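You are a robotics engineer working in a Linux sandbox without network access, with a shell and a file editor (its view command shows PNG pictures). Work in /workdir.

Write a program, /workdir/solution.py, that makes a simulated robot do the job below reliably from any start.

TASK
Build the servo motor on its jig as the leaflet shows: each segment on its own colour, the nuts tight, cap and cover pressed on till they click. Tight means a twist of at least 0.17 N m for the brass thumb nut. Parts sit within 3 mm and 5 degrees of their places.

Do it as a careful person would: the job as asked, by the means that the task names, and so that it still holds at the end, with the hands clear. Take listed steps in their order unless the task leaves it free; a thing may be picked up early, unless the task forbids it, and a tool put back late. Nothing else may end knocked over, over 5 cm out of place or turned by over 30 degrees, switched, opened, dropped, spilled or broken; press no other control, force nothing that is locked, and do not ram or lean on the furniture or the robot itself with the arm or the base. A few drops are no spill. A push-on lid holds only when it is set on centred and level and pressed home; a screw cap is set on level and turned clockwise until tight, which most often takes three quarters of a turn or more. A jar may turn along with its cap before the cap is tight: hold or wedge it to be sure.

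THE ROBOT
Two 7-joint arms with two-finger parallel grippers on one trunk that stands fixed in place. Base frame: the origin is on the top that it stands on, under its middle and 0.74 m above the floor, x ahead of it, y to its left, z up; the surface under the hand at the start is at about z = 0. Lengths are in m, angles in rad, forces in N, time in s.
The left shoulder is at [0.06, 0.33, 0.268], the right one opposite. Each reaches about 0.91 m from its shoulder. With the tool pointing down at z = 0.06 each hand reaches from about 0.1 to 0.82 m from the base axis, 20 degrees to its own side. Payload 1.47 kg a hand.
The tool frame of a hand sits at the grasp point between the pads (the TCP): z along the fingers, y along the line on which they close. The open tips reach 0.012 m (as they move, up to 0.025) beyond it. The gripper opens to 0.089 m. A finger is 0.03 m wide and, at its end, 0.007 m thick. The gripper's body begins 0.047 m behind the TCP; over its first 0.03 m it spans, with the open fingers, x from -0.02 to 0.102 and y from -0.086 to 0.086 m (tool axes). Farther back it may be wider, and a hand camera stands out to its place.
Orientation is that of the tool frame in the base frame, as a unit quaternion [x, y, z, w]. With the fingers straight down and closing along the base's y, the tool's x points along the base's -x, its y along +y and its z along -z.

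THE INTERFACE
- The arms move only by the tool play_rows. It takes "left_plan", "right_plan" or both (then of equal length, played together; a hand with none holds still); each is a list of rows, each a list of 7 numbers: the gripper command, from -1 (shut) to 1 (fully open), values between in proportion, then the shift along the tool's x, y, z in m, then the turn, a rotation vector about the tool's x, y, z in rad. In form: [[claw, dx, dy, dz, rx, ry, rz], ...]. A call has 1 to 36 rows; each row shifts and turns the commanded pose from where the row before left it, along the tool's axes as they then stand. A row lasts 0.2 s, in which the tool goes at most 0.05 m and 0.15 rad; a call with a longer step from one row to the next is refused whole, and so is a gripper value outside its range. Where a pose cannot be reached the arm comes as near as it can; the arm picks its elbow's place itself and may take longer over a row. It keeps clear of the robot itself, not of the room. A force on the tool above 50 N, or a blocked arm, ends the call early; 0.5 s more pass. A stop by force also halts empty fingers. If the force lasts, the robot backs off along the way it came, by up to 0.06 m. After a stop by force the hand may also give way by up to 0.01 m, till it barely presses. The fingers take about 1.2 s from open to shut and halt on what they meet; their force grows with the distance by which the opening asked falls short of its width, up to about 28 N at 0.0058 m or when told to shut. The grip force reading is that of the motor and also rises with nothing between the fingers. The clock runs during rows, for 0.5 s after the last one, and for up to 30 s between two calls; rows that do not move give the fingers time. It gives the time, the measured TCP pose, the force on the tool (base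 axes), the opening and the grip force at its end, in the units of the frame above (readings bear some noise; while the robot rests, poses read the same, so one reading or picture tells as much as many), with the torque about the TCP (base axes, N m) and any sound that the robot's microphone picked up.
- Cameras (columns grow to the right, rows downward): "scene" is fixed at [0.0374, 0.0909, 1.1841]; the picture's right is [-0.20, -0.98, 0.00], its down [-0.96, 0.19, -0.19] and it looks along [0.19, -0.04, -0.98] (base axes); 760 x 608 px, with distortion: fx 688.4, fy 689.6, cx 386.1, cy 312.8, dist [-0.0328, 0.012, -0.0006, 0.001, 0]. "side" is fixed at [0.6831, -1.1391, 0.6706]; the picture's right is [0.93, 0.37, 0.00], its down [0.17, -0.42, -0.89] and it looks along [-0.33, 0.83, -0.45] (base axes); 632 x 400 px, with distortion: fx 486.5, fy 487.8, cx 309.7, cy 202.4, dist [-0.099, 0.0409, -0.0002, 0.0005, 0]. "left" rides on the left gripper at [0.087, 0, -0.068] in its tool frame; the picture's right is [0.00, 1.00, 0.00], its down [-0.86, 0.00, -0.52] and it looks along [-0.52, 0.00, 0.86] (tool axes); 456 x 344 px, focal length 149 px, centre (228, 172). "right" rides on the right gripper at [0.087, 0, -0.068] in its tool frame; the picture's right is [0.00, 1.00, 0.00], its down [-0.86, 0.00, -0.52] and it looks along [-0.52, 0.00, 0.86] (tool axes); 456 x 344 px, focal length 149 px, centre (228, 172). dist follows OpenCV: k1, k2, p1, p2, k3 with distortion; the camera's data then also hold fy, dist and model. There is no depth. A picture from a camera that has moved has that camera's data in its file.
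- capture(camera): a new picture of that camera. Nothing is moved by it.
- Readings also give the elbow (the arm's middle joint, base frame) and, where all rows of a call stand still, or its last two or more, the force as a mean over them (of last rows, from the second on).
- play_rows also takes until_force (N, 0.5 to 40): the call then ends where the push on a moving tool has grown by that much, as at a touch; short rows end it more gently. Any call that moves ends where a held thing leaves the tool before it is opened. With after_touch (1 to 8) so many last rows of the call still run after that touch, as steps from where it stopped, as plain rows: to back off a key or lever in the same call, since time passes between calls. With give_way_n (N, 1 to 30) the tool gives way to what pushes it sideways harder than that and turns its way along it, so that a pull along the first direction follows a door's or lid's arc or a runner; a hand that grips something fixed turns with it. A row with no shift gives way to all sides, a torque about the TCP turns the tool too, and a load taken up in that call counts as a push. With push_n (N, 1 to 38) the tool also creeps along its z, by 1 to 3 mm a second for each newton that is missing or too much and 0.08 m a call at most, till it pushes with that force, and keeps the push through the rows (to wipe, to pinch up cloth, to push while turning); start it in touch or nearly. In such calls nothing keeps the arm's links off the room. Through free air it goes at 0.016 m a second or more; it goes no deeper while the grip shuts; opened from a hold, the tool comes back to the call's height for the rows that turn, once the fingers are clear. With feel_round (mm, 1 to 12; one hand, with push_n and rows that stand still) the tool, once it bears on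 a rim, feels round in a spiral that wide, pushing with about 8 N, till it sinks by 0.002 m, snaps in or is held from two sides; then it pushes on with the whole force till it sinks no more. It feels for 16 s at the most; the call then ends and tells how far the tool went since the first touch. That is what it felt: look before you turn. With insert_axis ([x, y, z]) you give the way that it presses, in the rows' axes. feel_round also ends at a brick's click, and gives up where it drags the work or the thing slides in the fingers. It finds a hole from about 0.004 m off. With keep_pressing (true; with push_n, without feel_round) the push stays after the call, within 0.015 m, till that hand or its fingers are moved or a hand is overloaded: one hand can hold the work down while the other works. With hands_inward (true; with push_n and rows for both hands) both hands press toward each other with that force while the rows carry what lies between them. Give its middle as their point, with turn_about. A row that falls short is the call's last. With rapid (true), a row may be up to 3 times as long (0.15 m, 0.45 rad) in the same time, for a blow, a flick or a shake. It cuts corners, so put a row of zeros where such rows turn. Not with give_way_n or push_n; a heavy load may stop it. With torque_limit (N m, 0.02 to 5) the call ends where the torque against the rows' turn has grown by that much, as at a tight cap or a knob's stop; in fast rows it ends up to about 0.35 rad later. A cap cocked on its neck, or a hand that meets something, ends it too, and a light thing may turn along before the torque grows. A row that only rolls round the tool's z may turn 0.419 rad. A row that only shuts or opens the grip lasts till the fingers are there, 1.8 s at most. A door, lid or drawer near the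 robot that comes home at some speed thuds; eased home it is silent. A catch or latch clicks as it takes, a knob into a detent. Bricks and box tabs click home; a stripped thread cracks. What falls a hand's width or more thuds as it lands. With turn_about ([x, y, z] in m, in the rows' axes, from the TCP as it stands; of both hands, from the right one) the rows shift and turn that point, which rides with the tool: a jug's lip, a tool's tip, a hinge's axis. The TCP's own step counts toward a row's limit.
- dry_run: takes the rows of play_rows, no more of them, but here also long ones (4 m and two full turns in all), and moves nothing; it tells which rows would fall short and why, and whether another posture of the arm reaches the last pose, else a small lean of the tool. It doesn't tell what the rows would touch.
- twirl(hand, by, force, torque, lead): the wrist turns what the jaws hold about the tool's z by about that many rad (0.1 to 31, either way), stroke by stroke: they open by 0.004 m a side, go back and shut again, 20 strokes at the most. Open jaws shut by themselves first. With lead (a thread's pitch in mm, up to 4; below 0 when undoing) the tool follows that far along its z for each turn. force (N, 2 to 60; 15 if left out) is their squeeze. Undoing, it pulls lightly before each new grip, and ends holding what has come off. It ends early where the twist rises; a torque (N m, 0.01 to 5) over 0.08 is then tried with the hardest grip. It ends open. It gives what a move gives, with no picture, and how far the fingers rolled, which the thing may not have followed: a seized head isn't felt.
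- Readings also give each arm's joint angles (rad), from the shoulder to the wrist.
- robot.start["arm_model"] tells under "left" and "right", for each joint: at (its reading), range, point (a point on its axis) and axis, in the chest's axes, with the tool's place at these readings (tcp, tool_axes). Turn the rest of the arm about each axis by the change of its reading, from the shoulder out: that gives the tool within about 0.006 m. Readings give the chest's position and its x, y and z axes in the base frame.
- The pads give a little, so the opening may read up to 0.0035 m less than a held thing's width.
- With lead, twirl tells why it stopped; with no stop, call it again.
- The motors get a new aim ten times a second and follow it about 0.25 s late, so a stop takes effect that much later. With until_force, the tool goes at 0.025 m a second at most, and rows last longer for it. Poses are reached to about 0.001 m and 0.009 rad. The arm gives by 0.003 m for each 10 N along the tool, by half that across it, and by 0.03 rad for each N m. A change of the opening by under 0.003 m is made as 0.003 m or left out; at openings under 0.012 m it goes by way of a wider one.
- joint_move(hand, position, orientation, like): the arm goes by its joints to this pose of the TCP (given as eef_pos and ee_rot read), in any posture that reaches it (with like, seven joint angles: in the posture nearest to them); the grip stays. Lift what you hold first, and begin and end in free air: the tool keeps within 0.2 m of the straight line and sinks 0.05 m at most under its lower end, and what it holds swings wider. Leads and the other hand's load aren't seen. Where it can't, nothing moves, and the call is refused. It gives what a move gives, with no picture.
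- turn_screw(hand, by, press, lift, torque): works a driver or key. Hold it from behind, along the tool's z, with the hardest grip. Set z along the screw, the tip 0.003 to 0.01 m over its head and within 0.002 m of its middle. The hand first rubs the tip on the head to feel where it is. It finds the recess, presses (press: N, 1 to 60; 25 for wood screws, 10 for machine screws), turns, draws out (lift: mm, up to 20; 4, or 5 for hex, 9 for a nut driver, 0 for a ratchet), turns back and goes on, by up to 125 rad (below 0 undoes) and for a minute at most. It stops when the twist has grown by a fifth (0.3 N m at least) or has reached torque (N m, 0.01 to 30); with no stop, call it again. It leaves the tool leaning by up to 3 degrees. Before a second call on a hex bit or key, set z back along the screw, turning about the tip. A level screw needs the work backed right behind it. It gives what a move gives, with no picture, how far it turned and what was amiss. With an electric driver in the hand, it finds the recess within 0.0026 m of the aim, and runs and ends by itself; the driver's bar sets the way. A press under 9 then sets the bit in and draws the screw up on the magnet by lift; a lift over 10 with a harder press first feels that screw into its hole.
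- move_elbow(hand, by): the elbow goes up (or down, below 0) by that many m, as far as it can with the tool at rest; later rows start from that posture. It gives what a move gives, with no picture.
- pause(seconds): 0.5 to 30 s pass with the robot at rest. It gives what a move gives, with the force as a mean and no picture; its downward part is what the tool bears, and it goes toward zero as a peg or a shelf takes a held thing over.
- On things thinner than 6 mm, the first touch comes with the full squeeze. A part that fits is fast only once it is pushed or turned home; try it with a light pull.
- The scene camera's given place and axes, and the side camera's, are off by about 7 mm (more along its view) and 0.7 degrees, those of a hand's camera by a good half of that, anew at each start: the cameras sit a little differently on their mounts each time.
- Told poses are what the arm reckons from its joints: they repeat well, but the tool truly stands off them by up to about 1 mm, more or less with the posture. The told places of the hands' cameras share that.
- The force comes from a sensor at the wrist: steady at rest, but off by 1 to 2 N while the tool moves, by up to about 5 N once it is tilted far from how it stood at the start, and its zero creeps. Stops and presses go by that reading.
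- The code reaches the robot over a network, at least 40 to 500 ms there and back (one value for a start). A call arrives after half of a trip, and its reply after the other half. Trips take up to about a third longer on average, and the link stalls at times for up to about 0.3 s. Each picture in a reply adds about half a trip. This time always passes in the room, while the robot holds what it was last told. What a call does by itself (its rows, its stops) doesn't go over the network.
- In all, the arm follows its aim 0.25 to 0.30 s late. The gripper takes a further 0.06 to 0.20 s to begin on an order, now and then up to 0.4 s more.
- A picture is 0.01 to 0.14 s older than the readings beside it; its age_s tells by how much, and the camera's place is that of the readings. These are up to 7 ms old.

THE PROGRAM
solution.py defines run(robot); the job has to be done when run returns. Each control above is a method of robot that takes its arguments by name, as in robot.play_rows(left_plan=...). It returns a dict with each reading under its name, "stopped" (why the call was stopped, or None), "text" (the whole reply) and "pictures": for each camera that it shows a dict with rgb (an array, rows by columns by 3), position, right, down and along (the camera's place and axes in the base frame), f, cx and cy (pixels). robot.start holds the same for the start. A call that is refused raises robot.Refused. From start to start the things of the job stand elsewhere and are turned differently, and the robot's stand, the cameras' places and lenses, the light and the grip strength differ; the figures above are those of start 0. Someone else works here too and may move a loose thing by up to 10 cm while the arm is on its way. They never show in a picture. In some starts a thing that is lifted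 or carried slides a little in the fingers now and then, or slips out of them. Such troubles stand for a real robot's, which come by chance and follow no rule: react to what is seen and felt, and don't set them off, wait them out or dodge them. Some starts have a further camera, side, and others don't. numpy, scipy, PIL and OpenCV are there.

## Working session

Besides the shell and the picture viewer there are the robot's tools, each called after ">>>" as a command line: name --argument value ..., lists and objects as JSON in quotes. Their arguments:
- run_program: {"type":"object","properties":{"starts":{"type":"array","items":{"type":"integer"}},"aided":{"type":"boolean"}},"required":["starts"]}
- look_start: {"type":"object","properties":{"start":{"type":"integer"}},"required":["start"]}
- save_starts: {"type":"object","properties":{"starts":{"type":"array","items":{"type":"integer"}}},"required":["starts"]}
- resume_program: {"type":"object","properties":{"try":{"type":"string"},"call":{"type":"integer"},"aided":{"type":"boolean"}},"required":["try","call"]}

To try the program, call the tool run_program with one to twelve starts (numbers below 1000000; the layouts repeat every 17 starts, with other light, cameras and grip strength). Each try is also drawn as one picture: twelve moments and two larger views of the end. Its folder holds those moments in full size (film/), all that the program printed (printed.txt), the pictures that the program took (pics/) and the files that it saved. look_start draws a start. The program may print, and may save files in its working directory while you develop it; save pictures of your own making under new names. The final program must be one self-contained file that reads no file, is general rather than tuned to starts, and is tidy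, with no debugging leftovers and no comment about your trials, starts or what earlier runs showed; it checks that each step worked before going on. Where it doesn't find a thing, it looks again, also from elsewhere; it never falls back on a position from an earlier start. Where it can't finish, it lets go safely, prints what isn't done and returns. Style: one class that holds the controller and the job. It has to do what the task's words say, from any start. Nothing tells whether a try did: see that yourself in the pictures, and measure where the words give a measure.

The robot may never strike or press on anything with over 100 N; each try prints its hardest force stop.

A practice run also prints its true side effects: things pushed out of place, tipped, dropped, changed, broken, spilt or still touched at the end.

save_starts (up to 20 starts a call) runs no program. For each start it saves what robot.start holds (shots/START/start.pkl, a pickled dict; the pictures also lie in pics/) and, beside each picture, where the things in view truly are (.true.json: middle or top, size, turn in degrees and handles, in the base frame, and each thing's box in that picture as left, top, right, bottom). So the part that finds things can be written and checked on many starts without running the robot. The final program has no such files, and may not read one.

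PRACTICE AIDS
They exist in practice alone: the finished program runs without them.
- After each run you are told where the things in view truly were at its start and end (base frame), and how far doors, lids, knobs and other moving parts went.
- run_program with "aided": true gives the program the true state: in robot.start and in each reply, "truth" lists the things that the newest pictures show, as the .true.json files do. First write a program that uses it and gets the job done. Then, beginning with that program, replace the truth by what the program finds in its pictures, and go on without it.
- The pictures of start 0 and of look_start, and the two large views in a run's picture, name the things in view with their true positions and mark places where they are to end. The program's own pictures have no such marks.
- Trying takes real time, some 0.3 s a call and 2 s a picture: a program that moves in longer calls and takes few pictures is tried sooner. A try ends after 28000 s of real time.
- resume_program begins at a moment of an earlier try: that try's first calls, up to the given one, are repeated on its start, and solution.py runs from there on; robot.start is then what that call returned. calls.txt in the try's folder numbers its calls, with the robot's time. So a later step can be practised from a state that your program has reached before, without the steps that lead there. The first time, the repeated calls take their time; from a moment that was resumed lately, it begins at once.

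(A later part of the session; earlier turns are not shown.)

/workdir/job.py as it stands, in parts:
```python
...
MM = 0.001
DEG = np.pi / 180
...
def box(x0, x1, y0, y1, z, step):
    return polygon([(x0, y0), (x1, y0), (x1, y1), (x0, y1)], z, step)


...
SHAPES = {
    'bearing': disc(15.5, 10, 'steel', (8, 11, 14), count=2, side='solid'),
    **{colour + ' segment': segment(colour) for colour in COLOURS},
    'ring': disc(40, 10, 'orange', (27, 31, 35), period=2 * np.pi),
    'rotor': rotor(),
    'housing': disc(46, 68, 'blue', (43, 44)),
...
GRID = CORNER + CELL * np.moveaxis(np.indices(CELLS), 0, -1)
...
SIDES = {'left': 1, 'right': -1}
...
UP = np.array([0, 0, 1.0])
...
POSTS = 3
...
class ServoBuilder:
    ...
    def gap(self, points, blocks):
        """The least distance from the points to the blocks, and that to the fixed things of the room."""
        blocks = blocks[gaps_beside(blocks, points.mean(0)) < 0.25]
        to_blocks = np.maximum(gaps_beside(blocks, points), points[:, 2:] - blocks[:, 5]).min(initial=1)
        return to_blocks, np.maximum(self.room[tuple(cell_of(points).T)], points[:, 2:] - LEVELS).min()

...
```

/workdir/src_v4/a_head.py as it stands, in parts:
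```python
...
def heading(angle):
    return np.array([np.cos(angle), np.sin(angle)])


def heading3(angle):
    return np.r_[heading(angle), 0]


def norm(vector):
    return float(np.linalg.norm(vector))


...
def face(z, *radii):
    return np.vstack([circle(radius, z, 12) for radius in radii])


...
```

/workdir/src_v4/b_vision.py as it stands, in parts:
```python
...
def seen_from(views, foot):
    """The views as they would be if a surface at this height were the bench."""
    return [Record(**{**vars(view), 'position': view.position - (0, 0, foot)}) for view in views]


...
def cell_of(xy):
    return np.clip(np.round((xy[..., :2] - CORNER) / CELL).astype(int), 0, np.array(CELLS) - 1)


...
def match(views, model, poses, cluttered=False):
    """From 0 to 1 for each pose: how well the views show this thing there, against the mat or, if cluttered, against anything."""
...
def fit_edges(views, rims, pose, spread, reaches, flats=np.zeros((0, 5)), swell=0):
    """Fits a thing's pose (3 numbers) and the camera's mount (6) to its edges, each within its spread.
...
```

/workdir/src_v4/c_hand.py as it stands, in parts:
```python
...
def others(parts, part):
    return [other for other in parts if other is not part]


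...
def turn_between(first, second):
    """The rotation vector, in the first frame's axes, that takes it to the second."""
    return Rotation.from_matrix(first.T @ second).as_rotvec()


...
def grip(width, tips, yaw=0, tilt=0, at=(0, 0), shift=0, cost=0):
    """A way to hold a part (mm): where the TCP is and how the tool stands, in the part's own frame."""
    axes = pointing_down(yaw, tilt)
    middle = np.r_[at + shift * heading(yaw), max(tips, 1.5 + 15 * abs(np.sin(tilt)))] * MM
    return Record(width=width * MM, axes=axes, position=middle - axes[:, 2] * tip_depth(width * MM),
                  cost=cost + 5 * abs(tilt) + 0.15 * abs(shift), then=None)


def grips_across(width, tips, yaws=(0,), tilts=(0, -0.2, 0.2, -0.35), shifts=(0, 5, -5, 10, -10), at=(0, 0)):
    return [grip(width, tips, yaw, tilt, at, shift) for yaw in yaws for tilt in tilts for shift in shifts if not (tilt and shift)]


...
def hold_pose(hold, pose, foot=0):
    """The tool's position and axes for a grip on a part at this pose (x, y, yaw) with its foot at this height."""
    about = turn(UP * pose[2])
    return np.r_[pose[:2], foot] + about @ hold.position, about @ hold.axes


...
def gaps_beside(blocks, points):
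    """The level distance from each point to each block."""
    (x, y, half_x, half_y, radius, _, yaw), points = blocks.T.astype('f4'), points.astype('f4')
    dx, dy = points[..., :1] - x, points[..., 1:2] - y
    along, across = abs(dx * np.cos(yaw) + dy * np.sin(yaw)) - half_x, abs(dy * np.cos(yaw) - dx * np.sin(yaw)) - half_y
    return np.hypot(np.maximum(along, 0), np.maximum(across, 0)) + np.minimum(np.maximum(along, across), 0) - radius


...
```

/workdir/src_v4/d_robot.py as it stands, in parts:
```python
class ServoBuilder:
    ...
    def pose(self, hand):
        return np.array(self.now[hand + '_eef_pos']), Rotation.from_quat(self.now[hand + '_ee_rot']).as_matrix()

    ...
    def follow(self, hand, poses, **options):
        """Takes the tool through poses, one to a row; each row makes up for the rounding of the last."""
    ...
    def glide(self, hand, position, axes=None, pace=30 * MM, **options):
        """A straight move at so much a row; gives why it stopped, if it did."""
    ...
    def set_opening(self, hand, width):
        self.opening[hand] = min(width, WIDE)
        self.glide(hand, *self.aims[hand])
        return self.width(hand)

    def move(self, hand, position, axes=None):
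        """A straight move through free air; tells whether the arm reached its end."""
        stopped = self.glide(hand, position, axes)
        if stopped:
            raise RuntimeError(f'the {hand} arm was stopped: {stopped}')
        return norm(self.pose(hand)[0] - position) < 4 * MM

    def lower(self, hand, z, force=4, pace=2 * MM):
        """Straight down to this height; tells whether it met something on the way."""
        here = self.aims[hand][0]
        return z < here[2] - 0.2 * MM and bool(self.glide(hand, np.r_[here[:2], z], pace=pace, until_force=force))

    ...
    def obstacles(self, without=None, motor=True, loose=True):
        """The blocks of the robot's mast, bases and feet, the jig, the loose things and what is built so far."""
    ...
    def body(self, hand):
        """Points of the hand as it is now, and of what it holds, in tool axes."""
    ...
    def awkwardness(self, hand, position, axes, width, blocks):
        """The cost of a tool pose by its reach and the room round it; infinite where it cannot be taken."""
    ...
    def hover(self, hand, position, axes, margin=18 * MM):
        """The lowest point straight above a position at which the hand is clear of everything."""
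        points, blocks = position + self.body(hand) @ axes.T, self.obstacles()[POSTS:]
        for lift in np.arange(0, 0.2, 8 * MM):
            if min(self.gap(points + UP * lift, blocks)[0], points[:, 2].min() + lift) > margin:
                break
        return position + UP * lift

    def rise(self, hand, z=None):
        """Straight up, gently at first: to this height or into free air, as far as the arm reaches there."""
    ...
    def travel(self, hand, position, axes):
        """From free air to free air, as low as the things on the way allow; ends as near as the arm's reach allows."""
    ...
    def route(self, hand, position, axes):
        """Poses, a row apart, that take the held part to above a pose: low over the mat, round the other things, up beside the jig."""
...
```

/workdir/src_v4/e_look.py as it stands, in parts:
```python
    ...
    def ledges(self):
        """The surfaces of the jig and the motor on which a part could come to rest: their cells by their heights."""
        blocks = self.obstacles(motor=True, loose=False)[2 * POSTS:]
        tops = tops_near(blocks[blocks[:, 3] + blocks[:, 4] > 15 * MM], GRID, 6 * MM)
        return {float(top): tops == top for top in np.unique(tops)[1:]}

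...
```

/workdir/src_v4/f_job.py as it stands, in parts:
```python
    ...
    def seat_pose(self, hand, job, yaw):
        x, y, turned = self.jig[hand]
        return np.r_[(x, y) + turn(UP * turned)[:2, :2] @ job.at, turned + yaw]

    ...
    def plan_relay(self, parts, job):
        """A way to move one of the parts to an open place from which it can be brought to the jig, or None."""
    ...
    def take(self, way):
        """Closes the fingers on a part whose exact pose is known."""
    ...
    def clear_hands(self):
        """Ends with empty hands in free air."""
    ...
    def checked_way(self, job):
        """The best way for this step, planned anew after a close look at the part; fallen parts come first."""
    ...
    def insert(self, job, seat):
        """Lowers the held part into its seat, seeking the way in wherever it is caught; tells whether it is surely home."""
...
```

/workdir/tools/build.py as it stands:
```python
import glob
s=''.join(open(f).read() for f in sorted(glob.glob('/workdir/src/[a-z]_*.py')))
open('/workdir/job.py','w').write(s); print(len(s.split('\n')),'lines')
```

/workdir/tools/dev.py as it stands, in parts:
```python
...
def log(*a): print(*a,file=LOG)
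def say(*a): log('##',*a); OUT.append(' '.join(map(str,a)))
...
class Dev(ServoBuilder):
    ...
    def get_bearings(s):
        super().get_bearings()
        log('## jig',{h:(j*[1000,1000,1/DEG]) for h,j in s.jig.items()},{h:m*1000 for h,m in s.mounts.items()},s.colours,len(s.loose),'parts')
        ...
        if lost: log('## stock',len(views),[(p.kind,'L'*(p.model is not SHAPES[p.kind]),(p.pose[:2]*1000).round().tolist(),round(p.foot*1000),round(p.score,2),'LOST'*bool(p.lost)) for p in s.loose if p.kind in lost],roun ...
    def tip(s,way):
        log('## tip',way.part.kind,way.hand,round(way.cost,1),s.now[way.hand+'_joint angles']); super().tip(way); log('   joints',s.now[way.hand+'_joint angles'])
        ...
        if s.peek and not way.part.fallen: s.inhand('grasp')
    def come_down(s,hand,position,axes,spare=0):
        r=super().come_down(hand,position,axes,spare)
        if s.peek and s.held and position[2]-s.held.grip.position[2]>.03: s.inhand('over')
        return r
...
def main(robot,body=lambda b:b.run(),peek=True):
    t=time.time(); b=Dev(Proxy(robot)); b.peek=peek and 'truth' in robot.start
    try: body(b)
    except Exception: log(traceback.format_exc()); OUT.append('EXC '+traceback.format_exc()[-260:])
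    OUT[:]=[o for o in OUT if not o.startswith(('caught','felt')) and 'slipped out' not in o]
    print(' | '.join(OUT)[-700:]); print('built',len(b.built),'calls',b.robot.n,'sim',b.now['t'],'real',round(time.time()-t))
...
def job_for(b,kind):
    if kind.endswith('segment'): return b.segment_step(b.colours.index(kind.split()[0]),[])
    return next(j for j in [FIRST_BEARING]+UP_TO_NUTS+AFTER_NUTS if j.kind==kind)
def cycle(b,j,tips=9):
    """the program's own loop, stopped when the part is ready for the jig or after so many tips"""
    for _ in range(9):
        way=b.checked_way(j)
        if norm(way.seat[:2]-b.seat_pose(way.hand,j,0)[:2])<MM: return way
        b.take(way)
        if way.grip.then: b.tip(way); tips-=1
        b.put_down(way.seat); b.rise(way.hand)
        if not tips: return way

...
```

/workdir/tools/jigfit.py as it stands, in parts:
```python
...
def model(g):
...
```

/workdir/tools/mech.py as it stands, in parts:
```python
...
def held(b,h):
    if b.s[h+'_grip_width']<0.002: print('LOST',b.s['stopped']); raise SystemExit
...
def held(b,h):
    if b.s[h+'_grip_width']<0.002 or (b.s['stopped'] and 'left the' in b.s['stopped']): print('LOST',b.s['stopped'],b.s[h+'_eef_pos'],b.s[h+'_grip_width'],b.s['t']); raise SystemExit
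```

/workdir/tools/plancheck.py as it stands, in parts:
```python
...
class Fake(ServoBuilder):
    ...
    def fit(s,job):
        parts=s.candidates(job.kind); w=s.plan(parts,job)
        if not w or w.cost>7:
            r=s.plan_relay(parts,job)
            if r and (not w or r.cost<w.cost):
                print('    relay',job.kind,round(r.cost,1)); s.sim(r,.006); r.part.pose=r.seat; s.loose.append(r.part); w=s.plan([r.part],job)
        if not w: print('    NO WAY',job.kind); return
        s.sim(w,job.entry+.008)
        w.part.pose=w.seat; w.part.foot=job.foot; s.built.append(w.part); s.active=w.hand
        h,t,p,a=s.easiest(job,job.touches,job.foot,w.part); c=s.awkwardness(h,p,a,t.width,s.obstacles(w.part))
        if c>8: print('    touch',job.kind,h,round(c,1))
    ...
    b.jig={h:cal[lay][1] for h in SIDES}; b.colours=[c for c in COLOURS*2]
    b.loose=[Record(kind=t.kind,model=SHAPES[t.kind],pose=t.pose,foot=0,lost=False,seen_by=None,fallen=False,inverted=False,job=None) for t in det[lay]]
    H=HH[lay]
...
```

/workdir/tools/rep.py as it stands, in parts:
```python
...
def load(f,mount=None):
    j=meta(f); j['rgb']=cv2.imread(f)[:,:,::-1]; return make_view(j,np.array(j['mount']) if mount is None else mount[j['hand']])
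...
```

```bash
cd /workdir && cat > tools/t6.py <<'E'
from rep import *
rows=[]
for f in sorted(glob.glob('/workdir/runs/04[5-8]*/log.txt')):
    d=f.split('/')[-2]
    for l in open(f,errors='ignore'):
        m=re.match(r'## fallen (.*) call (\d+) (\w+) \[(.*?)\] foot (\d+) (LOST)? ?true (.*)',l)
        if not m or not glob.glob(f'/workdir/runs/{d}/{int(m[2]):04d}_look.png'): continue
        k=m[1]; pose=np.array(m[4].split(),float)*[MM,MM,DEG]; foot=int(m[5])*MM
        v=seen_from([load(f'/workdir/runs/{d}/{int(m[2]):04d}_look.png')],foot); model=SHAPES[k].lying if m[3]=='lying' else SHAPES[k]
        sc=float(match(v,model,pose[None],True)[0]); ag=fit_edges(v,model.rims,pose,(3*MM,3*MM,.17*bool(model.period)),(2,1.5),swell=.5)[1]
        t=re.search(r'\[(.*?)\]\), (\d+)',m[7]); st='?' if not t else ('T' if norm(np.array(t[1].split(','),float)[:2]-pose[:2]/MM)<25 else 'P')+t[2]
        rows.append((st,k,round(sc,2),round(ag,2),m[5],'LOST' if m[6] else '',d[2:3]+d[9:],m[2]))
ok=[r for r in rows if r[2]>.45 and r[3]>.55 and not r[0].startswith('P')]
print(len(ok),'clear')
for r in sorted(rows):
    if r not in ok and r[2]>.15 and not r[6].startswith('72009'): print(*r,end=' | ')
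E
python3 tools/t6.py
```

```text
129 clear
? cap 0.43 1.0 0  610 403 | ? nut 0.21 0.26 0  83001 225 | ? nut 0.48 0.44 12  82021 734 | P0 red segment 0.19 0.3 79  82020 261 | P143 yellow segment 0.21 0.28 0  82023 644 | P143 yellow segment 0.24 0.37 0  82023 666 | P143 yellow segment 0.24 0.41 0  82023 856 | P143 yellow segment 0.28 0.34 0  82023 561 | P143 yellow segment 0.31 0.33 0  82023 455 | P143 yellow segment 0.32 0.39 0  82023 746 | P143 yellow segment 0.41 0.39 0  82023 834 | P143 yellow segment 0.42 0.35 0  82023 476 | P90 rotor 0.48 0.62 0  61 294 | P90 rotor 0.49 0.57 0  610 153 | P90 rotor 0.51 0.62 0  610 135 | P90 rotor 0.55 0.57 0  610 117 | P90 rotor 0.59 0.51 0  610 175 | T0 red segment 0.16 0.41 79  82020 316 | T0 red segment 0.2 0.37 79  82020 330 | T0 red segment 0.33 0.35 79  82020 323 | T0 ring 0.3 0.28 0  83010 726 | T110 yellow segment 0.28 0.51 0  82019 332 | T110 yellow segment 0.51 0.54 12  82019 307 | T110 yellow segment 0.57 0.52 12  82019 285 | T110 yellow segment 0.6 0.54 12  82019 442 | T147 yellow segment 0.57 0.54 0  82023 269 | T180 red segment 0.64 0.32 0  61 165 | T90 yellow segment 0.69 0.52 0  82019 465 | 
```

```bash
cd /workdir && cat > /tmp/e1.py <<'E'
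import sys; sys.path.insert(0,'/workdir/tools'); from ed import sub
sub('a', "'cover': (face(14, 4, 8), box(-14, 14, -17, 17, 14, 5), 0.75)}", "'cover': (box(-13.5, 13.5, -16.5, 16.5, 14, 3), face(14, 4, 8), 0.78)}")
sub('b', "lost=False, fallen=fallen, inverted=False, seen_by=None, job=None)", "lost=False, fallen=fallen, inverted=False, snags=0, seen_by=None, job=None)")
sub('c', "CARRY_GAP = 11 * MM", "CARRY_GAP = 14 * MM",
"""        return grips_across(18, 31, both_ways, tilts, (0, 5, -5)) + grips_across(14, 44.5, both_ways, (0,), (0, 5, -5), (-2, 0))
""", """        return (grips_across(18, 31, both_ways, tilts, (0, 5, -5)) + grips_across(14, 44.5, both_ways, (0,), (0, 5, -5), (-2, 0))
                + grips_across(40, 28, (0, np.pi), tilts[1:], (0,), (3.5, 0)))
""",
'''def turns_of(model):''', '''def dragging_grips(part):
    """The ways to set the closed fingertips on top of a loose part."""
    return [grip(0, part.model.blocks[0, 5] / MM, yaw, tilt, aside * heading(yaw + np.pi / 2), shift, 0.15 * abs(aside))
            for yaw in ANY_YAW for aside in (0, 6, -6) for tilt, shift in ((0, 0), (0, 9), (0, -9), (-0.3, 0), (0.3, 0))]


def turns_of(model):''')
sub('d', '''    def hover(self, hand, position, axes, margin=18 * MM):
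        """The lowest point straight above a position at which the hand is clear of everything."""
        points, blocks = position + self.body(hand) @ axes.T, self.obstacles()[POSTS:]
        for lift in np.arange(0, 0.2, 8 * MM):
            if min(self.gap(points + UP * lift, blocks)[0], points[:, 2].min() + lift) > margin:
                break
''', '''    def hover(self, hand, position, axes, margin=18 * MM):
        """The lowest point straight above a position at which the hand is clear of everything."""
        points, blocks = position + self.body(hand) @ axes.T, self.obstacles()[POSTS:]
        for lift in np.arange(0, 0.2, 8 * MM):
            to_blocks, to_room = self.gap(points + UP * lift, blocks)
            if min(to_blocks, points[:, 2].min() + lift) > margin and (self.held or to_room > 5 * MM or lift > 0.11):
                break
''',
'''        """Takes the held part to the free air above a pose."""
        hand = self.held.hand
        self.rise(hand)
        for _ in range(4):
''', '''        """Takes the held part to the free air above a pose; by the joints if the arm cannot follow the low route."""
        hand = self.held.hand
        self.rise(hand)
        for _ in range(2):
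''',
'''            if norm(self.aims[hand][0][:2] - position[:2]) < 10 * MM:
                self.move(hand, np.r_[position[:2], self.aims[hand][0][2]], axes)
                return
        raise RuntimeError(f'the {hand} arm cannot carry the {self.held.part.kind} there')
''', '''            if norm(self.aims[hand][0][:2] - position[:2]) < 10 * MM and self.move(hand, np.r_[position[:2], self.aims[hand][0][2]], axes):
                return
        self.travel(hand, poses[-1][0], axes)
''')
sub('e', '''        for kind in filter(wanted.get, wanted):
            for foot, cells in [(0, bench)] + list(self.ledges().items() if kind in lost else ()):
''', '''        open_mat = cv2.dilate((self.room[..., 0] > 0).astype('u1'), np.ones((9, 9))) > 0
        for kind in filter(wanted.get, wanted):
            for foot, cells in [(0, bench & open_mat), *self.ledges().items()] if kind in lost else [(0, bench)]:
''',
"np.linalg.norm(GRID - place, axis=2) < 0.25, 0.25)", "np.linalg.norm(GRID - place, axis=2) < 0.25, 0.27)",
'''    def lose(self, part, trouble):
''', '''    def doubt(self, part, trouble):
        """Notes that a part could not be taken; it may have moved or may lie askew."""
        part.snags, part.seen_by, part.fallen = part.snags + 1 + part.fallen, None, True
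        raise RuntimeError(trouble)

    def lose(self, part, trouble):
''')
sub('b', '''    return (norm(first.pose[:2] - second.pose[:2]) < 0.6 * (first.model.girth + second.model.girth) + 5 * MM
            and abs(first.foot - second.foot) < 20 * MM)
''', '''    return (norm(first.pose[:2] - second.pose[:2]) < 0.6 * (first.model.girth + second.model.girth) + 5 * MM
            and (first.kind == second.kind or abs(first.foot - second.foot) < 20 * MM))
''')
sub('f', '''    # ------------------------------------------------------------ taking and putting

    def come_down(self, hand, position, axes, spare=0):
''', '''    def plan_drag(self, part):
        """The best way to draw a part towards open mat with the fingertips on its top, or None."""
        blocks, ways = self.obstacles(without=part), []
        paths = part.pose[:2] + np.linspace(0, 60 * MM, 7)[:, None, None] * heading(ANY_YAW).T
        room = np.minimum(gaps_beside(blocks[blocks[:, 5] > part.foot + MM], paths).min(2), self.room[..., 0][tuple(cell_of(paths).T)].T)
        openness = np.sqrt(np.clip(room / part.model.girth - 0.3, 0, 3)).sum(0) - 5 * abs(np.linalg.norm(paths[-1], axis=1) - 0.35)
        seat = np.r_[paths[-1, openness.argmax()], part.pose[2]]
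        for hand, hold in itertools.product(SIDES, dragging_grips(part)):
            cost = max(self.awkwardness(hand, *hold_pose(hold, pose, part.foot), 0, blocks) for pose in (part.pose, seat))
            cost += hold.cost + 9 + 8 * (part.model.top > 2 * part.model.girth) - 20 * (part.snags > 1)
            ways.append(Record(cost=cost, hand=hand, part=part, grip=hold, turned=0, seat=seat))
        return cheapest(way for way in ways if way.cost < np.inf)

    # ------------------------------------------------------------ taking and putting

    def come_down(self, hand, position, axes, spare=0, pace=4 * MM):
''',
"        return self.lower(hand, position[2], force=6, pace=4 * MM)\n", "        return self.lower(hand, position[2], force=6, pace=pace)\n",
"        return min(ways, key=lambda way: way.cost, default=None)\n", "        return cheapest(ways)\n",
'''        if self.come_down(hand, position - lead_in, axes) or hold.then and self.glide(hand, position, pace=3 * MM, until_force=6):
            self.lose(part,''', '''        met = self.come_down(hand, position - lead_in, axes, 15 * MM * part.fallen, (4 - 1.5 * part.fallen) * MM)
        if met or hold.then and self.glide(hand, position, pace=2.5 * MM, until_force=6):
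            self.doubt(part,''',
"            self.lose(part, f'the fingers did not close", "            self.doubt(part, f'the fingers did not close",
"        self.loose, part.seen_by, part.job = others(self.loose, part), None, None\n", "        self.loose, part.seen_by, part.job, part.snags = others(self.loose, part), None, None, 0\n",
'''    def foot_height(self):''', '''    def drag(self, way):
        """Sets the fingertips on a part and draws it to another place, where it has to be looked for."""
        hand, part = way.hand, way.part
        position, axes = hold_pose(way.grip, part.pose, part.foot)
        self.set_opening(hand, 0)
        if not self.come_down(hand, position - UP * 0.6 * part.model.blocks[0, 5], axes, 25 * MM, 2.5 * MM):
            self.lose(part, f'the {part.kind} is not to be felt where it was seen')
        here, shift = self.aims[hand][0], np.r_[way.seat[:2] - part.pose[:2], 0]
        self.follow(hand, [(here + share * shift, axes) for share in np.linspace(0, 1, 16)], push_n=5)
        self.mishaps.append(self.target)
        part.pose, part.lost, part.job = way.seat, True, None
        self.rise(hand)

    def foot_height(self):''',
'''        self.move(way.hand, position, axes)
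        self.held.grip, way.part.model, way.part.inverted = way.grip.then, way.grip.model, False
        if norm(turn_between(self.pose(way.hand)[1], axes)) > 0.1:
            raise RuntimeError(f'the {way.hand} arm cannot turn the {way.part.kind} over')
''', '''        before = self.aims[way.hand]
        self.move(way.hand, position, axes)
        if norm(turn_between(self.pose(way.hand)[1], axes)) > 0.1:
            self.move(way.hand, *before)
            raise RuntimeError(f'the {way.hand} arm cannot turn the {way.part.kind} over')
        self.held.grip, way.part.model, way.part.inverted = way.grip.then, way.grip.model, False
''',
'''            way = min(filter(None, (way, self.plan_relay(parts, job))), key=lambda way: way.cost, default=None)
''', '''            way = cheapest([way, self.plan_relay(parts, job)])
        if not way or way.cost > 11 or way.part.snags > 1:
            way = cheapest([way, self.plan_drag(way.part if way else first)])
''',
'''            way = self.checked_way(job)
            self.take(way)
''', '''            way = self.checked_way(job)
            if not way.grip.width:
                self.drag(way)
                continue
            self.take(way)
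''',
'''                level, centre, tries = foot, seat, 0
''', '''                level, centre, tries = foot, seat, 0
                if job.kind.endswith('segment') and self.hemmed_in(hand, seat[2]):
                    return False
''',
'''    def press(self, hand, forces):''', '''    def hemmed_in(self, hand, yaw):
        """Whether something keeps the held part from moving in this direction, as the wall of its pocket does."""
        here = self.aims[hand][0]
        self.glide(hand, here + UP * MM)
        blocked = self.glide(hand, here + UP * MM + 3.5 * MM * heading3(yaw), pace=0.7 * MM, until_force=4)
        self.glide(hand, here + UP * MM, pace=2 * MM)
        return bool(blocked)

    def press(self, hand, forces):''',
"def do(self, action, *arguments, tries=8):", "def do(self, action, *arguments, tries=12):")
sub('c', '''def turn(vector):''', '''def cheapest(ways):
    return min(filter(None, ways), key=lambda way: way.cost, default=None)


def turn(vector):''')
E
python3 /tmp/e1.py && python3 tools/build.py && sed -i 's/inverted=False,job=None/inverted=False,snags=0,job=None/' tools/plancheck.py && grep -n "lift\|foot_height" src/f_job.py | head
```

```text
1584 lines
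126:    def foot_height(self):
213:            if job.kind == 'shield' and 1.5 * MM < self.foot_height() - job.release < 7 * MM:
215:            foot = self.foot_height()
```

```bash
cd /workdir && cat > /tmp/e2.py <<'E'
import sys; sys.path.insert(0,'/workdir/tools'); from ed import sub
sub('f', "        return self.lower(hand, position[2], force=6, pace=pace)\n", "        return bool(self.glide(hand, position, pace=pace, until_force=6))\n")
E
python3 /tmp/e2.py && python3 tools/build.py && sed -i 's/if r and (not w or r.cost<w.cost):/if r and (not w or r.cost<w.cost) and not print("    ",r.hand,round(r.grip.width*1000),round(r.grip.cost,1),r.part.pose*[1000,1000,57.3]):/' tools/plancheck.py && (timeout 560 python3 tools/plancheck.py 14 0 3 6 4 2>&1 | cut -c1-160 & timeout 560 python3 tools/plancheck.py 1 2 5 7 8 > /tmp/pc2.txt 2>&1; wait; cut -c1-160 /tmp/pc2.txt)
```

```text
1584 lines
layout 14
    touch green segment left 14.6
    touch red segment left 14.5
    touch yellow segment left 14.7
    touch green segment left 14.6
     left 40 1.8 [ 93.5  16.5 168.2]
    relay red segment 9.1
    touch red segment left 14.5
  rows,high,jig,t [27.9  1.9 15.5  0.6] 15
layout 0
     left 18 1.0 [441.5  -6.  330. ]
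    relay green segment 4.6
    touch red segment left 14.5
    touch yellow segment left 14.7
     left 40 2.5 [209.  356.  108.2]
    relay green segment 8.7
    touch green segment left 14.6
    touch red segment left 14.5
    touch yellow segment left 14.7
  rows,high,jig,t [28.2  0.5 14.3  0.6] 17
layout 3
    touch red segment left 14.5
    touch yellow segment left 14.7
    touch green segment left 14.6
    touch red segment right 14.7
     right 14 0.0 [138.  -98.  191.8]
    relay yellow segment 3.4
    touch yellow segment right 15.0
  rows,high,jig,t [31.6  1.5 15.7  0.6] 15
layout 6
    touch red segment left 14.5
    touch yellow segment left 14.7
    touch green segment left 14.6
    touch red segment left 14.5
    touch yellow segment left 14.7
  rows,high,jig,t [30.6  0.8 15.7  0.7] 16
layout 4
    touch red segment right 14.5
    touch yellow segment right 14.6
    touch green segment right 14.7
    touch red segment left 14.9
    touch yellow segment right 14.5
  rows,high,jig,t [30.6  0.3 17.6  0.7] 19
layout 1
    touch red segment left 14.6
    touch yellow segment left 14.5
    touch green segment left 14.7
    touch red segment left 14.5
    touch yellow segment left 15.0
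  rows,high,jig,t [33.9  1.8 18.8  0.6] 16
layout 2
    touch green segment left 14.6
    touch red segment left 14.5
    touch yellow segment left 14.7
    touch green segment left 14.6
    touch red segment left 14.5
  rows,high,jig,t [28.3  1.4 14.6  0.6] 15
layout 5
    touch red segment right 14.6
    touch yellow segment right 14.5
    touch green segment left 14.6
    touch red segment right 14.7
     right 14 0.0 [ 330.  -250.   123.2]
    relay yellow segment 3.8
    touch yellow segment right 15.0
    station nut [ 409.5 -122.2  165. ] 0.0 107 0.0 r 0.65
  rows,high,jig,t [28.4  0.7 15.4  0.7] 18
layout 7
    touch red segment right 14.7
    touch yellow segment right 14.5
    touch green segment right 14.7
     right 40 1.8 [ 198.  -250.   261.4]
    relay red segment 5.6
    touch red segment right 14.7
    touch yellow segment left 14.7
     right 34 1.8 [ 96.5 -14.   64.9]
    relay cover 8.4
  rows,high,jig,t [28.1  0.6 14.7  0.6] 18
layout 8
    touch green segment left 14.6
    touch red segment left 14.5
    touch yellow segment left 14.8
     left 40 1.0 [441.5  45.5  17.2]
    relay green segment 5.5
    touch green segment left 14.6
     left 40 1.0 [517.5 320.5 296.8]
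    relay red segment 4.6
    touch red segment left 14.5
  rows,high,jig,t [31.4  1.1 12.9  0.8] 23
```

```bash
cd /workdir && cat > /tmp/e3.py <<'E'
import sys; sys.path.insert(0,'/workdir/tools'); from ed import sub
sub('c', "                + grips_across(40, 28, (0, np.pi), tilts[1:], (0,), (3.5, 0)))\n", "                + [grip(40, 28, yaw, tilt, (3.5, 0), cost=4) for yaw in (0, np.pi) for tilt in tilts])\n")
E
python3 /tmp/e3.py && python3 tools/build.py && python3 - <<'E'
p='/workdir/tools/dev.py'; s=open(p).read()
s=s.replace("""        if norm(way.seat[:2]-b.seat_pose(way.hand,j,0)[:2])<MM: return way
""","""        if norm(way.seat[:2]-b.seat_pose(way.hand,j,0)[:2])<MM: return way
        if not way.grip.width: b.drag(way); continue
""")
s=s.replace("""    def tip(s,way):""","""    def drag(s,way):
        say('drag',way.part.kind,way.hand,round(way.cost,1)); log('##   from',way.part.pose[:2]*1000,'to',way.seat[:2]*1000); super().drag(way)
    def hemmed_in(s,hand,yaw):
        r=super().hemmed_in(hand,yaw); log('## hemmed',r); return r
    def tip(s,way):""")
open(p,'w').write(s)
E
cat > solution.py <<'E'
import sys,os; sys.path.insert(0,'/workdir/tools')
from dev import *
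import dev
START=int(os.getcwd().split('start')[-1])
def drags(b):
    b.get_bearings()
    for k in ('nut','cover','bearing','cap','ring','green segment','seal'):
        try:
            log('## ==== STEP',k,'call',b.robot.n)
            for q in b.loose: q.fallen=False
            j=job_for(b,k); p=min((q for q in b.loose if q.kind==k),key=lambda q:norm(q.pose[:2]-b.jig['left'][:2])); p.fallen=True; p.snags=2
            b.do(cycle,b,j,tries=4)
        except TimeoutError: raise
        except Exception: log(traceback.format_exc()); say('FAIL',k,traceback.format_exc()[-150:])
        b.clear_hands()
def slides(b):
    b.get_bearings(); take=b.take; S=iter([3,6,0,10,4,3]+[0]*30)
    def t(way):
        take(way)
        if norm(way.seat[:2]-b.jig['left'][:2])<.04: d=next(S); b.held.grip.position[2]-=d*MM; log('## belief off by',d)
    b.take=t
    for j in b.do(b.segment_steps): b.do(b.fit,j,tries=4)
def run(robot): dev.main(robot,drags if START<4000 else slides)
E
python3 -c "print([(s,s%17) for s in (3012,3016,4009,4014)])"
```

```text
1584 lines
[(3012, 3), (3016, 7), (4009, 14), (4014, 2)]
```

>>> run_program --starts '[3012,3016,4009,4014]' --aided true

```text
start 3012: the program ran to its end; ended at 209 s after 114 calls; force stops 0; side effects: none; picture: runs/049_start3012/film.png
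truly, at the start (base frame, m): motor bearing middle [0.431, 0.144, 0.005], turned 0.0 degrees; motor bearing middle [0.163, 0.236, 0.005], turned -167.0 degrees; yellow stator segment middle [0.325, -0.006, 0.026], turned 120.0 degrees; green stator segment middle [0.079, 0.139, 0.026], turned 47.0 degrees; red stator segment middle [0.626, 0.297, 0.026], turned -114.0 degrees; yellow stator segment middle [0.137, -0.096, 0.026], turned -169.0 degrees; green stator segment middle [0.287, 0.052, 0.026], turned -25.0 degrees; red stator segment middle [0.434, -0.004, 0.026], turned -159.0 degrees; orange bus ring middle [0.317, 0.163, 0.005], turned -6.0 degrees; blue stator housing middle [0.448, -0.464, 0.034], turned -68.0 degrees; servo rotor middle [0.3, -0.512, 0.07], turned 10.0 degrees; front shield middle [0.391, -0.624, 0.014], turned -24.0 degrees; brown lip seal middle [0.194, -0.125, 0.005], turned 18.0 degrees; black shaft spacer middle [0.323, -0.249, 0.005], turned 143.0 degrees; toothed pulley middle [0.24, -0.35, 0.011], turned 11.0 degrees; brass thumb nut middle [0.312, -0.294, 0.007], turned -2.0 degrees
truly, at the end (base frame, m): motor bearing middle [0.431, 0.144, 0.005], turned 0.0 degrees; motor bearing middle [0.163, 0.236, 0.005], turned -167.0 degrees; yellow stator segment middle [0.325, -0.006, 0.026], turned 120.0 degrees; green stator segment middle [0.079, 0.139, 0.026], turned 47.0 degrees; red stator segment middle [0.626, 0.297, 0.026], turned -114.0 degrees; yellow stator segment middle [0.137, -0.096, 0.026], turned -169.0 degrees; green stator segment middle [0.287, 0.052, 0.026], turned -25.0 degrees; red stator segment middle [0.434, -0.004, 0.026], turned -159.0 degrees; orange bus ring middle [0.317, 0.163, 0.005], turned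 -6.0 degrees; blue stator housing middle [0.448, -0.464, 0.034], turned -68.0 degrees; servo rotor middle [0.3, -0.512, 0.07], turned 10.0 degrees; front shield middle [0.391, -0.624, 0.014], turned -24.0 degrees; brown lip seal middle [0.194, -0.125, 0.005], turned 18.0 degrees; black shaft spacer middle [0.323, -0.249, 0.005], turned 143.0 degrees; toothed pulley middle [0.24, -0.35, 0.011], turned 11.0 degrees; brass thumb nut middle [0.312, -0.294, 0.007], turned -2.0 degrees
^^^^^^^^^^^^^^^^^^^^^^^^^^^^^^^^^^^^^^^^^
TypeError: Dev.come_down() takes from 4 to 5 positional arguments but 6 were given
 | drag ring left -11.0 | FAIL ring ^^^^^^^^^^^^^^^^^^^^^^^^^^^^^^^^^^^^^^^^^^^^^^^^^^^^^^^^^^^^^^^^^^
TypeError: Dev.come_down() takes from 4 to 5 positional arguments but 6 were given
 | drag green segment left -3.0 | FAIL green segment ^^^^^^^^^^^^^^^^^^^^^^^^^^^^^^^^^^^^^^^^^^^^^^^^^^^^^^^^^^^^^^^^^^
TypeError: Dev.come_down() takes from 4 to 5 positional arguments but 6 were given
 | drag seal right -9.8 | FAIL seal ^^^^^^^^^^^^^^^^^^^^^^^^^^^^^^^^^^^^^^^^^^^^^^^^^^^^^^^^^^^^^^^^^^
TypeError: Dev.come_down() takes from 4 to 5 positional arguments but 6 were given

built 0 calls 114 sim 209.3 real 194

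start 3016: the program ran to its end; ended at 255 s after 124 calls; force stops 0; side effects: none; picture: runs/049_start3016/film.png
truly, at the start (base frame, m): motor bearing middle [0.363, -0.122, 0.005], turned -96.0 degrees; motor bearing middle [0.181, -0.057, 0.005], turned -23.0 degrees; yellow stator segment middle [0.264, 0.297, 0.026], turned 68.0 degrees; green stator segment middle [0.255, -0.08, 0.026], turned 5.0 degrees; red stator segment middle [0.293, 0.159, 0.026], turned -18.0 degrees; yellow stator segment middle [0.437, -0.18, 0.026], turned 167.0 degrees; green stator segment middle [0.34, -0.055, 0.026], turned 33.0 degrees; red stator segment middle [0.199, -0.25, 0.026], turned -99.0 degrees; orange bus ring middle [0.474, 0.098, 0.005], turned -50.0 degrees; blue stator housing middle [0.214, -0.446, 0.034], turned -51.0 degrees; servo rotor middle [0.346, -0.581, 0.07], turned 140.0 degrees; front shield middle [0.485, -0.609, 0.014], turned -1.0 degrees; brown lip seal middle [0.281, -0.348, 0.005], turned -128.0 degrees; black shaft spacer middle [0.151, -0.703, 0.005], turned 81.0 degrees; toothed pulley middle [0.373, -0.759, 0.011], turned 178.0 degrees; brass thumb nut middle [0.235, -0.639, 0.007], turned 48.0 degrees
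truly, at the end (base frame, m): motor bearing middle [0.363, -0.122, 0.005], turned -96.0 degrees; motor bearing middle [0.181, -0.057, 0.005], turned -23.0 degrees; yellow stator segment middle [0.264, 0.297, 0.026], turned 68.0 degrees; green stator segment middle [0.255, -0.08, 0.026], turned 5.0 degrees; red stator segment middle [0.293, 0.159, 0.026], turned -18.0 degrees; yellow stator segment middle [0.437, -0.18, 0.026], turned 167.0 degrees; green stator segment middle [0.34, -0.055, 0.026], turned 33.0 degrees; red stator segment middle [0.199, -0.25, 0.026], turned -99.0 degrees; orange bus ring middle [0.474, 0.098, 0.005], turned -50.0 degrees; blue stator housing middle [0.214, -0.446, 0.034], turned -51.0 degrees; servo rotor middle [0.346, -0.581, 0.07], turned 140.0 degrees; front shield middle [0.485, -0.609, 0.014], turned -1.0 degrees; brown lip seal middle [0.281, -0.348, 0.005], turned -128.0 degrees; black shaft spacer middle [0.151, -0.703, 0.005], turned 81.0 degrees; toothed pulley middle [0.373, -0.759, 0.011], turned 178.0 degrees; brass thumb nut middle [0.235, -0.639, 0.007], turned 48.0 degrees
^^^^^^^^^^^^^^^^^^^^^^^^^^^^^^^^^^^^^^^^
TypeError: Dev.come_down() takes from 4 to 5 positional arguments but 6 were given
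 | drag ring left -11.0 | FAIL ring ^^^^^^^^^^^^^^^^^^^^^^^^^^^^^^^^^^^^^^^^^^^^^^^^^^^^^^^^^^^^^^^^^^
TypeError: Dev.come_down() takes from 4 to 5 positional arguments but 6 were given
 | drag green segment right -3.0 | FAIL green segment ^^^^^^^^^^^^^^^^^^^^^^^^^^^^^^^^^^^^^^^^^^^^^^^^^^^^^^^^^^^^^^^^^^
TypeError: Dev.come_down() takes from 4 to 5 positional arguments but 6 were given
 | drag seal right -9.7 | FAIL seal ^^^^^^^^^^^^^^^^^^^^^^^^^^^^^^^^^^^^^^^^^^^^^^^^^^^^^^^^^^^^^^^^^^
TypeError: Dev.come_down() takes from 4 to 5 positional arguments but 6 were given

built 0 calls 124 sim 255.0 real 235

start 4009: the program ran to its end; ended at 134 s after 78 calls; force stops 0; side effects: none; picture: runs/049_start4009/film.png
truly, at the start (base frame, m): motor bearing middle [0.343, 0.197, 0.005], turned -10.0 degrees; motor bearing middle [0.131, 0.117, 0.005], turned 112.0 degrees; yellow stator segment middle [0.352, 0.036, 0.026], turned -113.0 degrees; green stator segment middle [0.21, 0.027, 0.026], turned 85.0 degrees; red stator segment middle [0.286, 0.148, 0.026], turned 143.0 degrees; yellow stator segment middle [0.337, 0.418, 0.026], turned -22.0 degrees; green stator segment middle [0.291, 0.06, 0.026], turned -157.0 degrees; red stator segment middle [0.094, 0.017, 0.026], turned -14.0 degrees; orange bus ring middle [0.488, 0.237, 0.005], turned -95.0 degrees; blue stator housing middle [0.102, -0.121, 0.034], turned 17.0 degrees; servo rotor middle [0.385, -0.033, 0.07], turned -18.0 degrees; front shield middle [0.567, -0.397, 0.014], turned 43.0 degrees; brown lip seal middle [0.357, -0.355, 0.005], turned 61.0 degrees; black shaft spacer middle [0.211, -0.3, 0.005], turned 130.0 degrees; toothed pulley middle [0.23, -0.393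, 0.011], turned 8.0 degrees; brass thumb nut middle [0.142, -0.233, 0.007], turned 89.0 degrees
truly, at the end (base frame, m): motor bearing middle [0.343, 0.197, 0.005], turned -10.0 degrees; motor bearing middle [0.131, 0.117, 0.005], turned 112.0 degrees; yellow stator segment middle [0.352, 0.036, 0.026], turned -113.0 degrees; green stator segment middle [0.21, 0.027, 0.026], turned 85.0 degrees; red stator segment middle [0.286, 0.148, 0.026], turned 143.0 degrees; yellow stator segment middle [0.337, 0.418, 0.026], turned -22.0 degrees; green stator segment middle [0.291, 0.06, 0.026], turned -157.0 degrees; red stator segment middle [0.094, 0.017, 0.026], turned -14.0 degrees; orange bus ring middle [0.488, 0.237, 0.005], turned -95.0 degrees; blue stator housing middle [0.102, -0.121, 0.034], turned 17.0 degrees; servo rotor middle [0.385, -0.033, 0.07], turned -18.0 degrees; front shield middle [0.567, -0.397, 0.014], turned 43.0 degrees; brown lip seal middle [0.357, -0.355, 0.005], turned 61.0 degrees; black shaft spacer middle [0.211, -0.3, 0.005], turned 130.0 degrees; toothed pulley middle [0.23, -0.393, 0.011], turned 8.0 degrees; brass thumb nut middle [0.142, -0.233, 0.007], turned 89.0 degrees
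EXC     ~~~~~~~~~~~~^^^^^
  File "/workdir/job.py", line 1285, in take
    met = self.come_down(hand, position - lead_in, axes, 15 * MM * part.fallen, (4 - 1.5 * part.fallen) * MM)
TypeError: Dev.come_down() takes from 4 to 5 positional arguments but 6 were given

built 0 calls 78 sim 133.9 real 118

start 4014: the program ran to its end; ended at 125 s after 77 calls; force stops 0; side effects: none; picture: runs/049_start4014/film.png
truly, at the start (base frame, m): motor bearing middle [0.484, 0.38, 0.005], turned -80.0 degrees; motor bearing middle [0.327, 0.025, 0.005], turned 163.0 degrees; yellow stator segment middle [0.315, 0.113, 0.026], turned -75.0 degrees; green stator segment middle [0.434, 0.155, 0.026], turned 58.0 degrees; red stator segment middle [0.456, 0.043, 0.026], turned -122.0 degrees; yellow stator segment middle [0.385, 0.006, 0.026], turned 121.0 degrees; green stator segment middle [0.402, 0.329, 0.026], turned -2.0 degrees; red stator segment middle [0.157, 0.081, 0.026], turned 82.0 degrees; orange bus ring middle [0.615, 0.306, 0.005], turned 141.0 degrees; blue stator housing middle [0.397, -0.437, 0.034], turned 170.0 degrees; servo rotor middle [0.295, -0.313, 0.07], turned -175.0 degrees; front shield middle [0.437, -0.573, 0.014], turned 89.0 degrees; brown lip seal middle [0.305, -0.5, 0.005], turned -7.0 degrees; black shaft spacer middle [0.229, -0.229, 0.005], turned 91.0 degrees; toothed pulley middle [0.221, -0.381, 0.011], turned -20.0 degrees; brass thumb nut middle [0.154, -0.161, 0.007], turned 178.0 degrees
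truly, at the end (base frame, m): motor bearing middle [0.484, 0.38, 0.005], turned -80.0 degrees; motor bearing middle [0.327, 0.025, 0.005], turned 163.0 degrees; yellow stator segment middle [0.315, 0.113, 0.026], turned -75.0 degrees; green stator segment middle [0.434, 0.155, 0.026], turned 58.0 degrees; red stator segment middle [0.456, 0.043, 0.026], turned -122.0 degrees; yellow stator segment middle [0.385, 0.006, 0.026], turned 121.0 degrees; green stator segment middle [0.402, 0.329, 0.026], turned -2.0 degrees; red stator segment middle [0.157, 0.081, 0.026], turned 82.0 degrees; orange bus ring middle [0.615, 0.306, 0.005], turned 141.0 degrees; blue stator housing middle [0.397, -0.437, 0.034], turned 170.0 degrees; servo rotor middle [0.295, -0.313, 0.07], turned -175.0 degrees; front shield middle [0.437, -0.573, 0.014], turned 89.0 degrees; brown lip seal middle [0.305, -0.5, 0.005], turned -7.0 degrees; black shaft spacer middle [0.229, -0.229, 0.005], turned 91.0 degrees; toothed pulley middle [0.221, -0.381, 0.011], turned -20.0 degrees; brass thumb nut middle [0.154, -0.161, 0.007], turned 178.0 degrees
EXC     ~~~~~~~~~~~~^^^^^
  File "/workdir/job.py", line 1285, in take
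    met = self.come_down(hand, position - lead_in, axes, 15 * MM * part.fallen, (4 - 1.5 * part.fallen) * MM)
TypeError: Dev.come_down() takes from 4 to 5 positional arguments but 6 were given

built 0 calls 77 sim 125.0 real 111
```

```bash
cd /workdir && sed -i 's/def come_down(s,hand,position,axes,spare=0):/def come_down(s,hand,position,axes,*a,**k):/; s/r=super().come_down(hand,position,axes,spare)/r=super().come_down(hand,position,axes,*a,**k)/' tools/dev.py && grep -n "come_down" tools/dev.py
```

```text
85:    def come_down(s,hand,position,axes,*a,**k):
86:        r=super().come_down(hand,position,axes,*a,**k)
```

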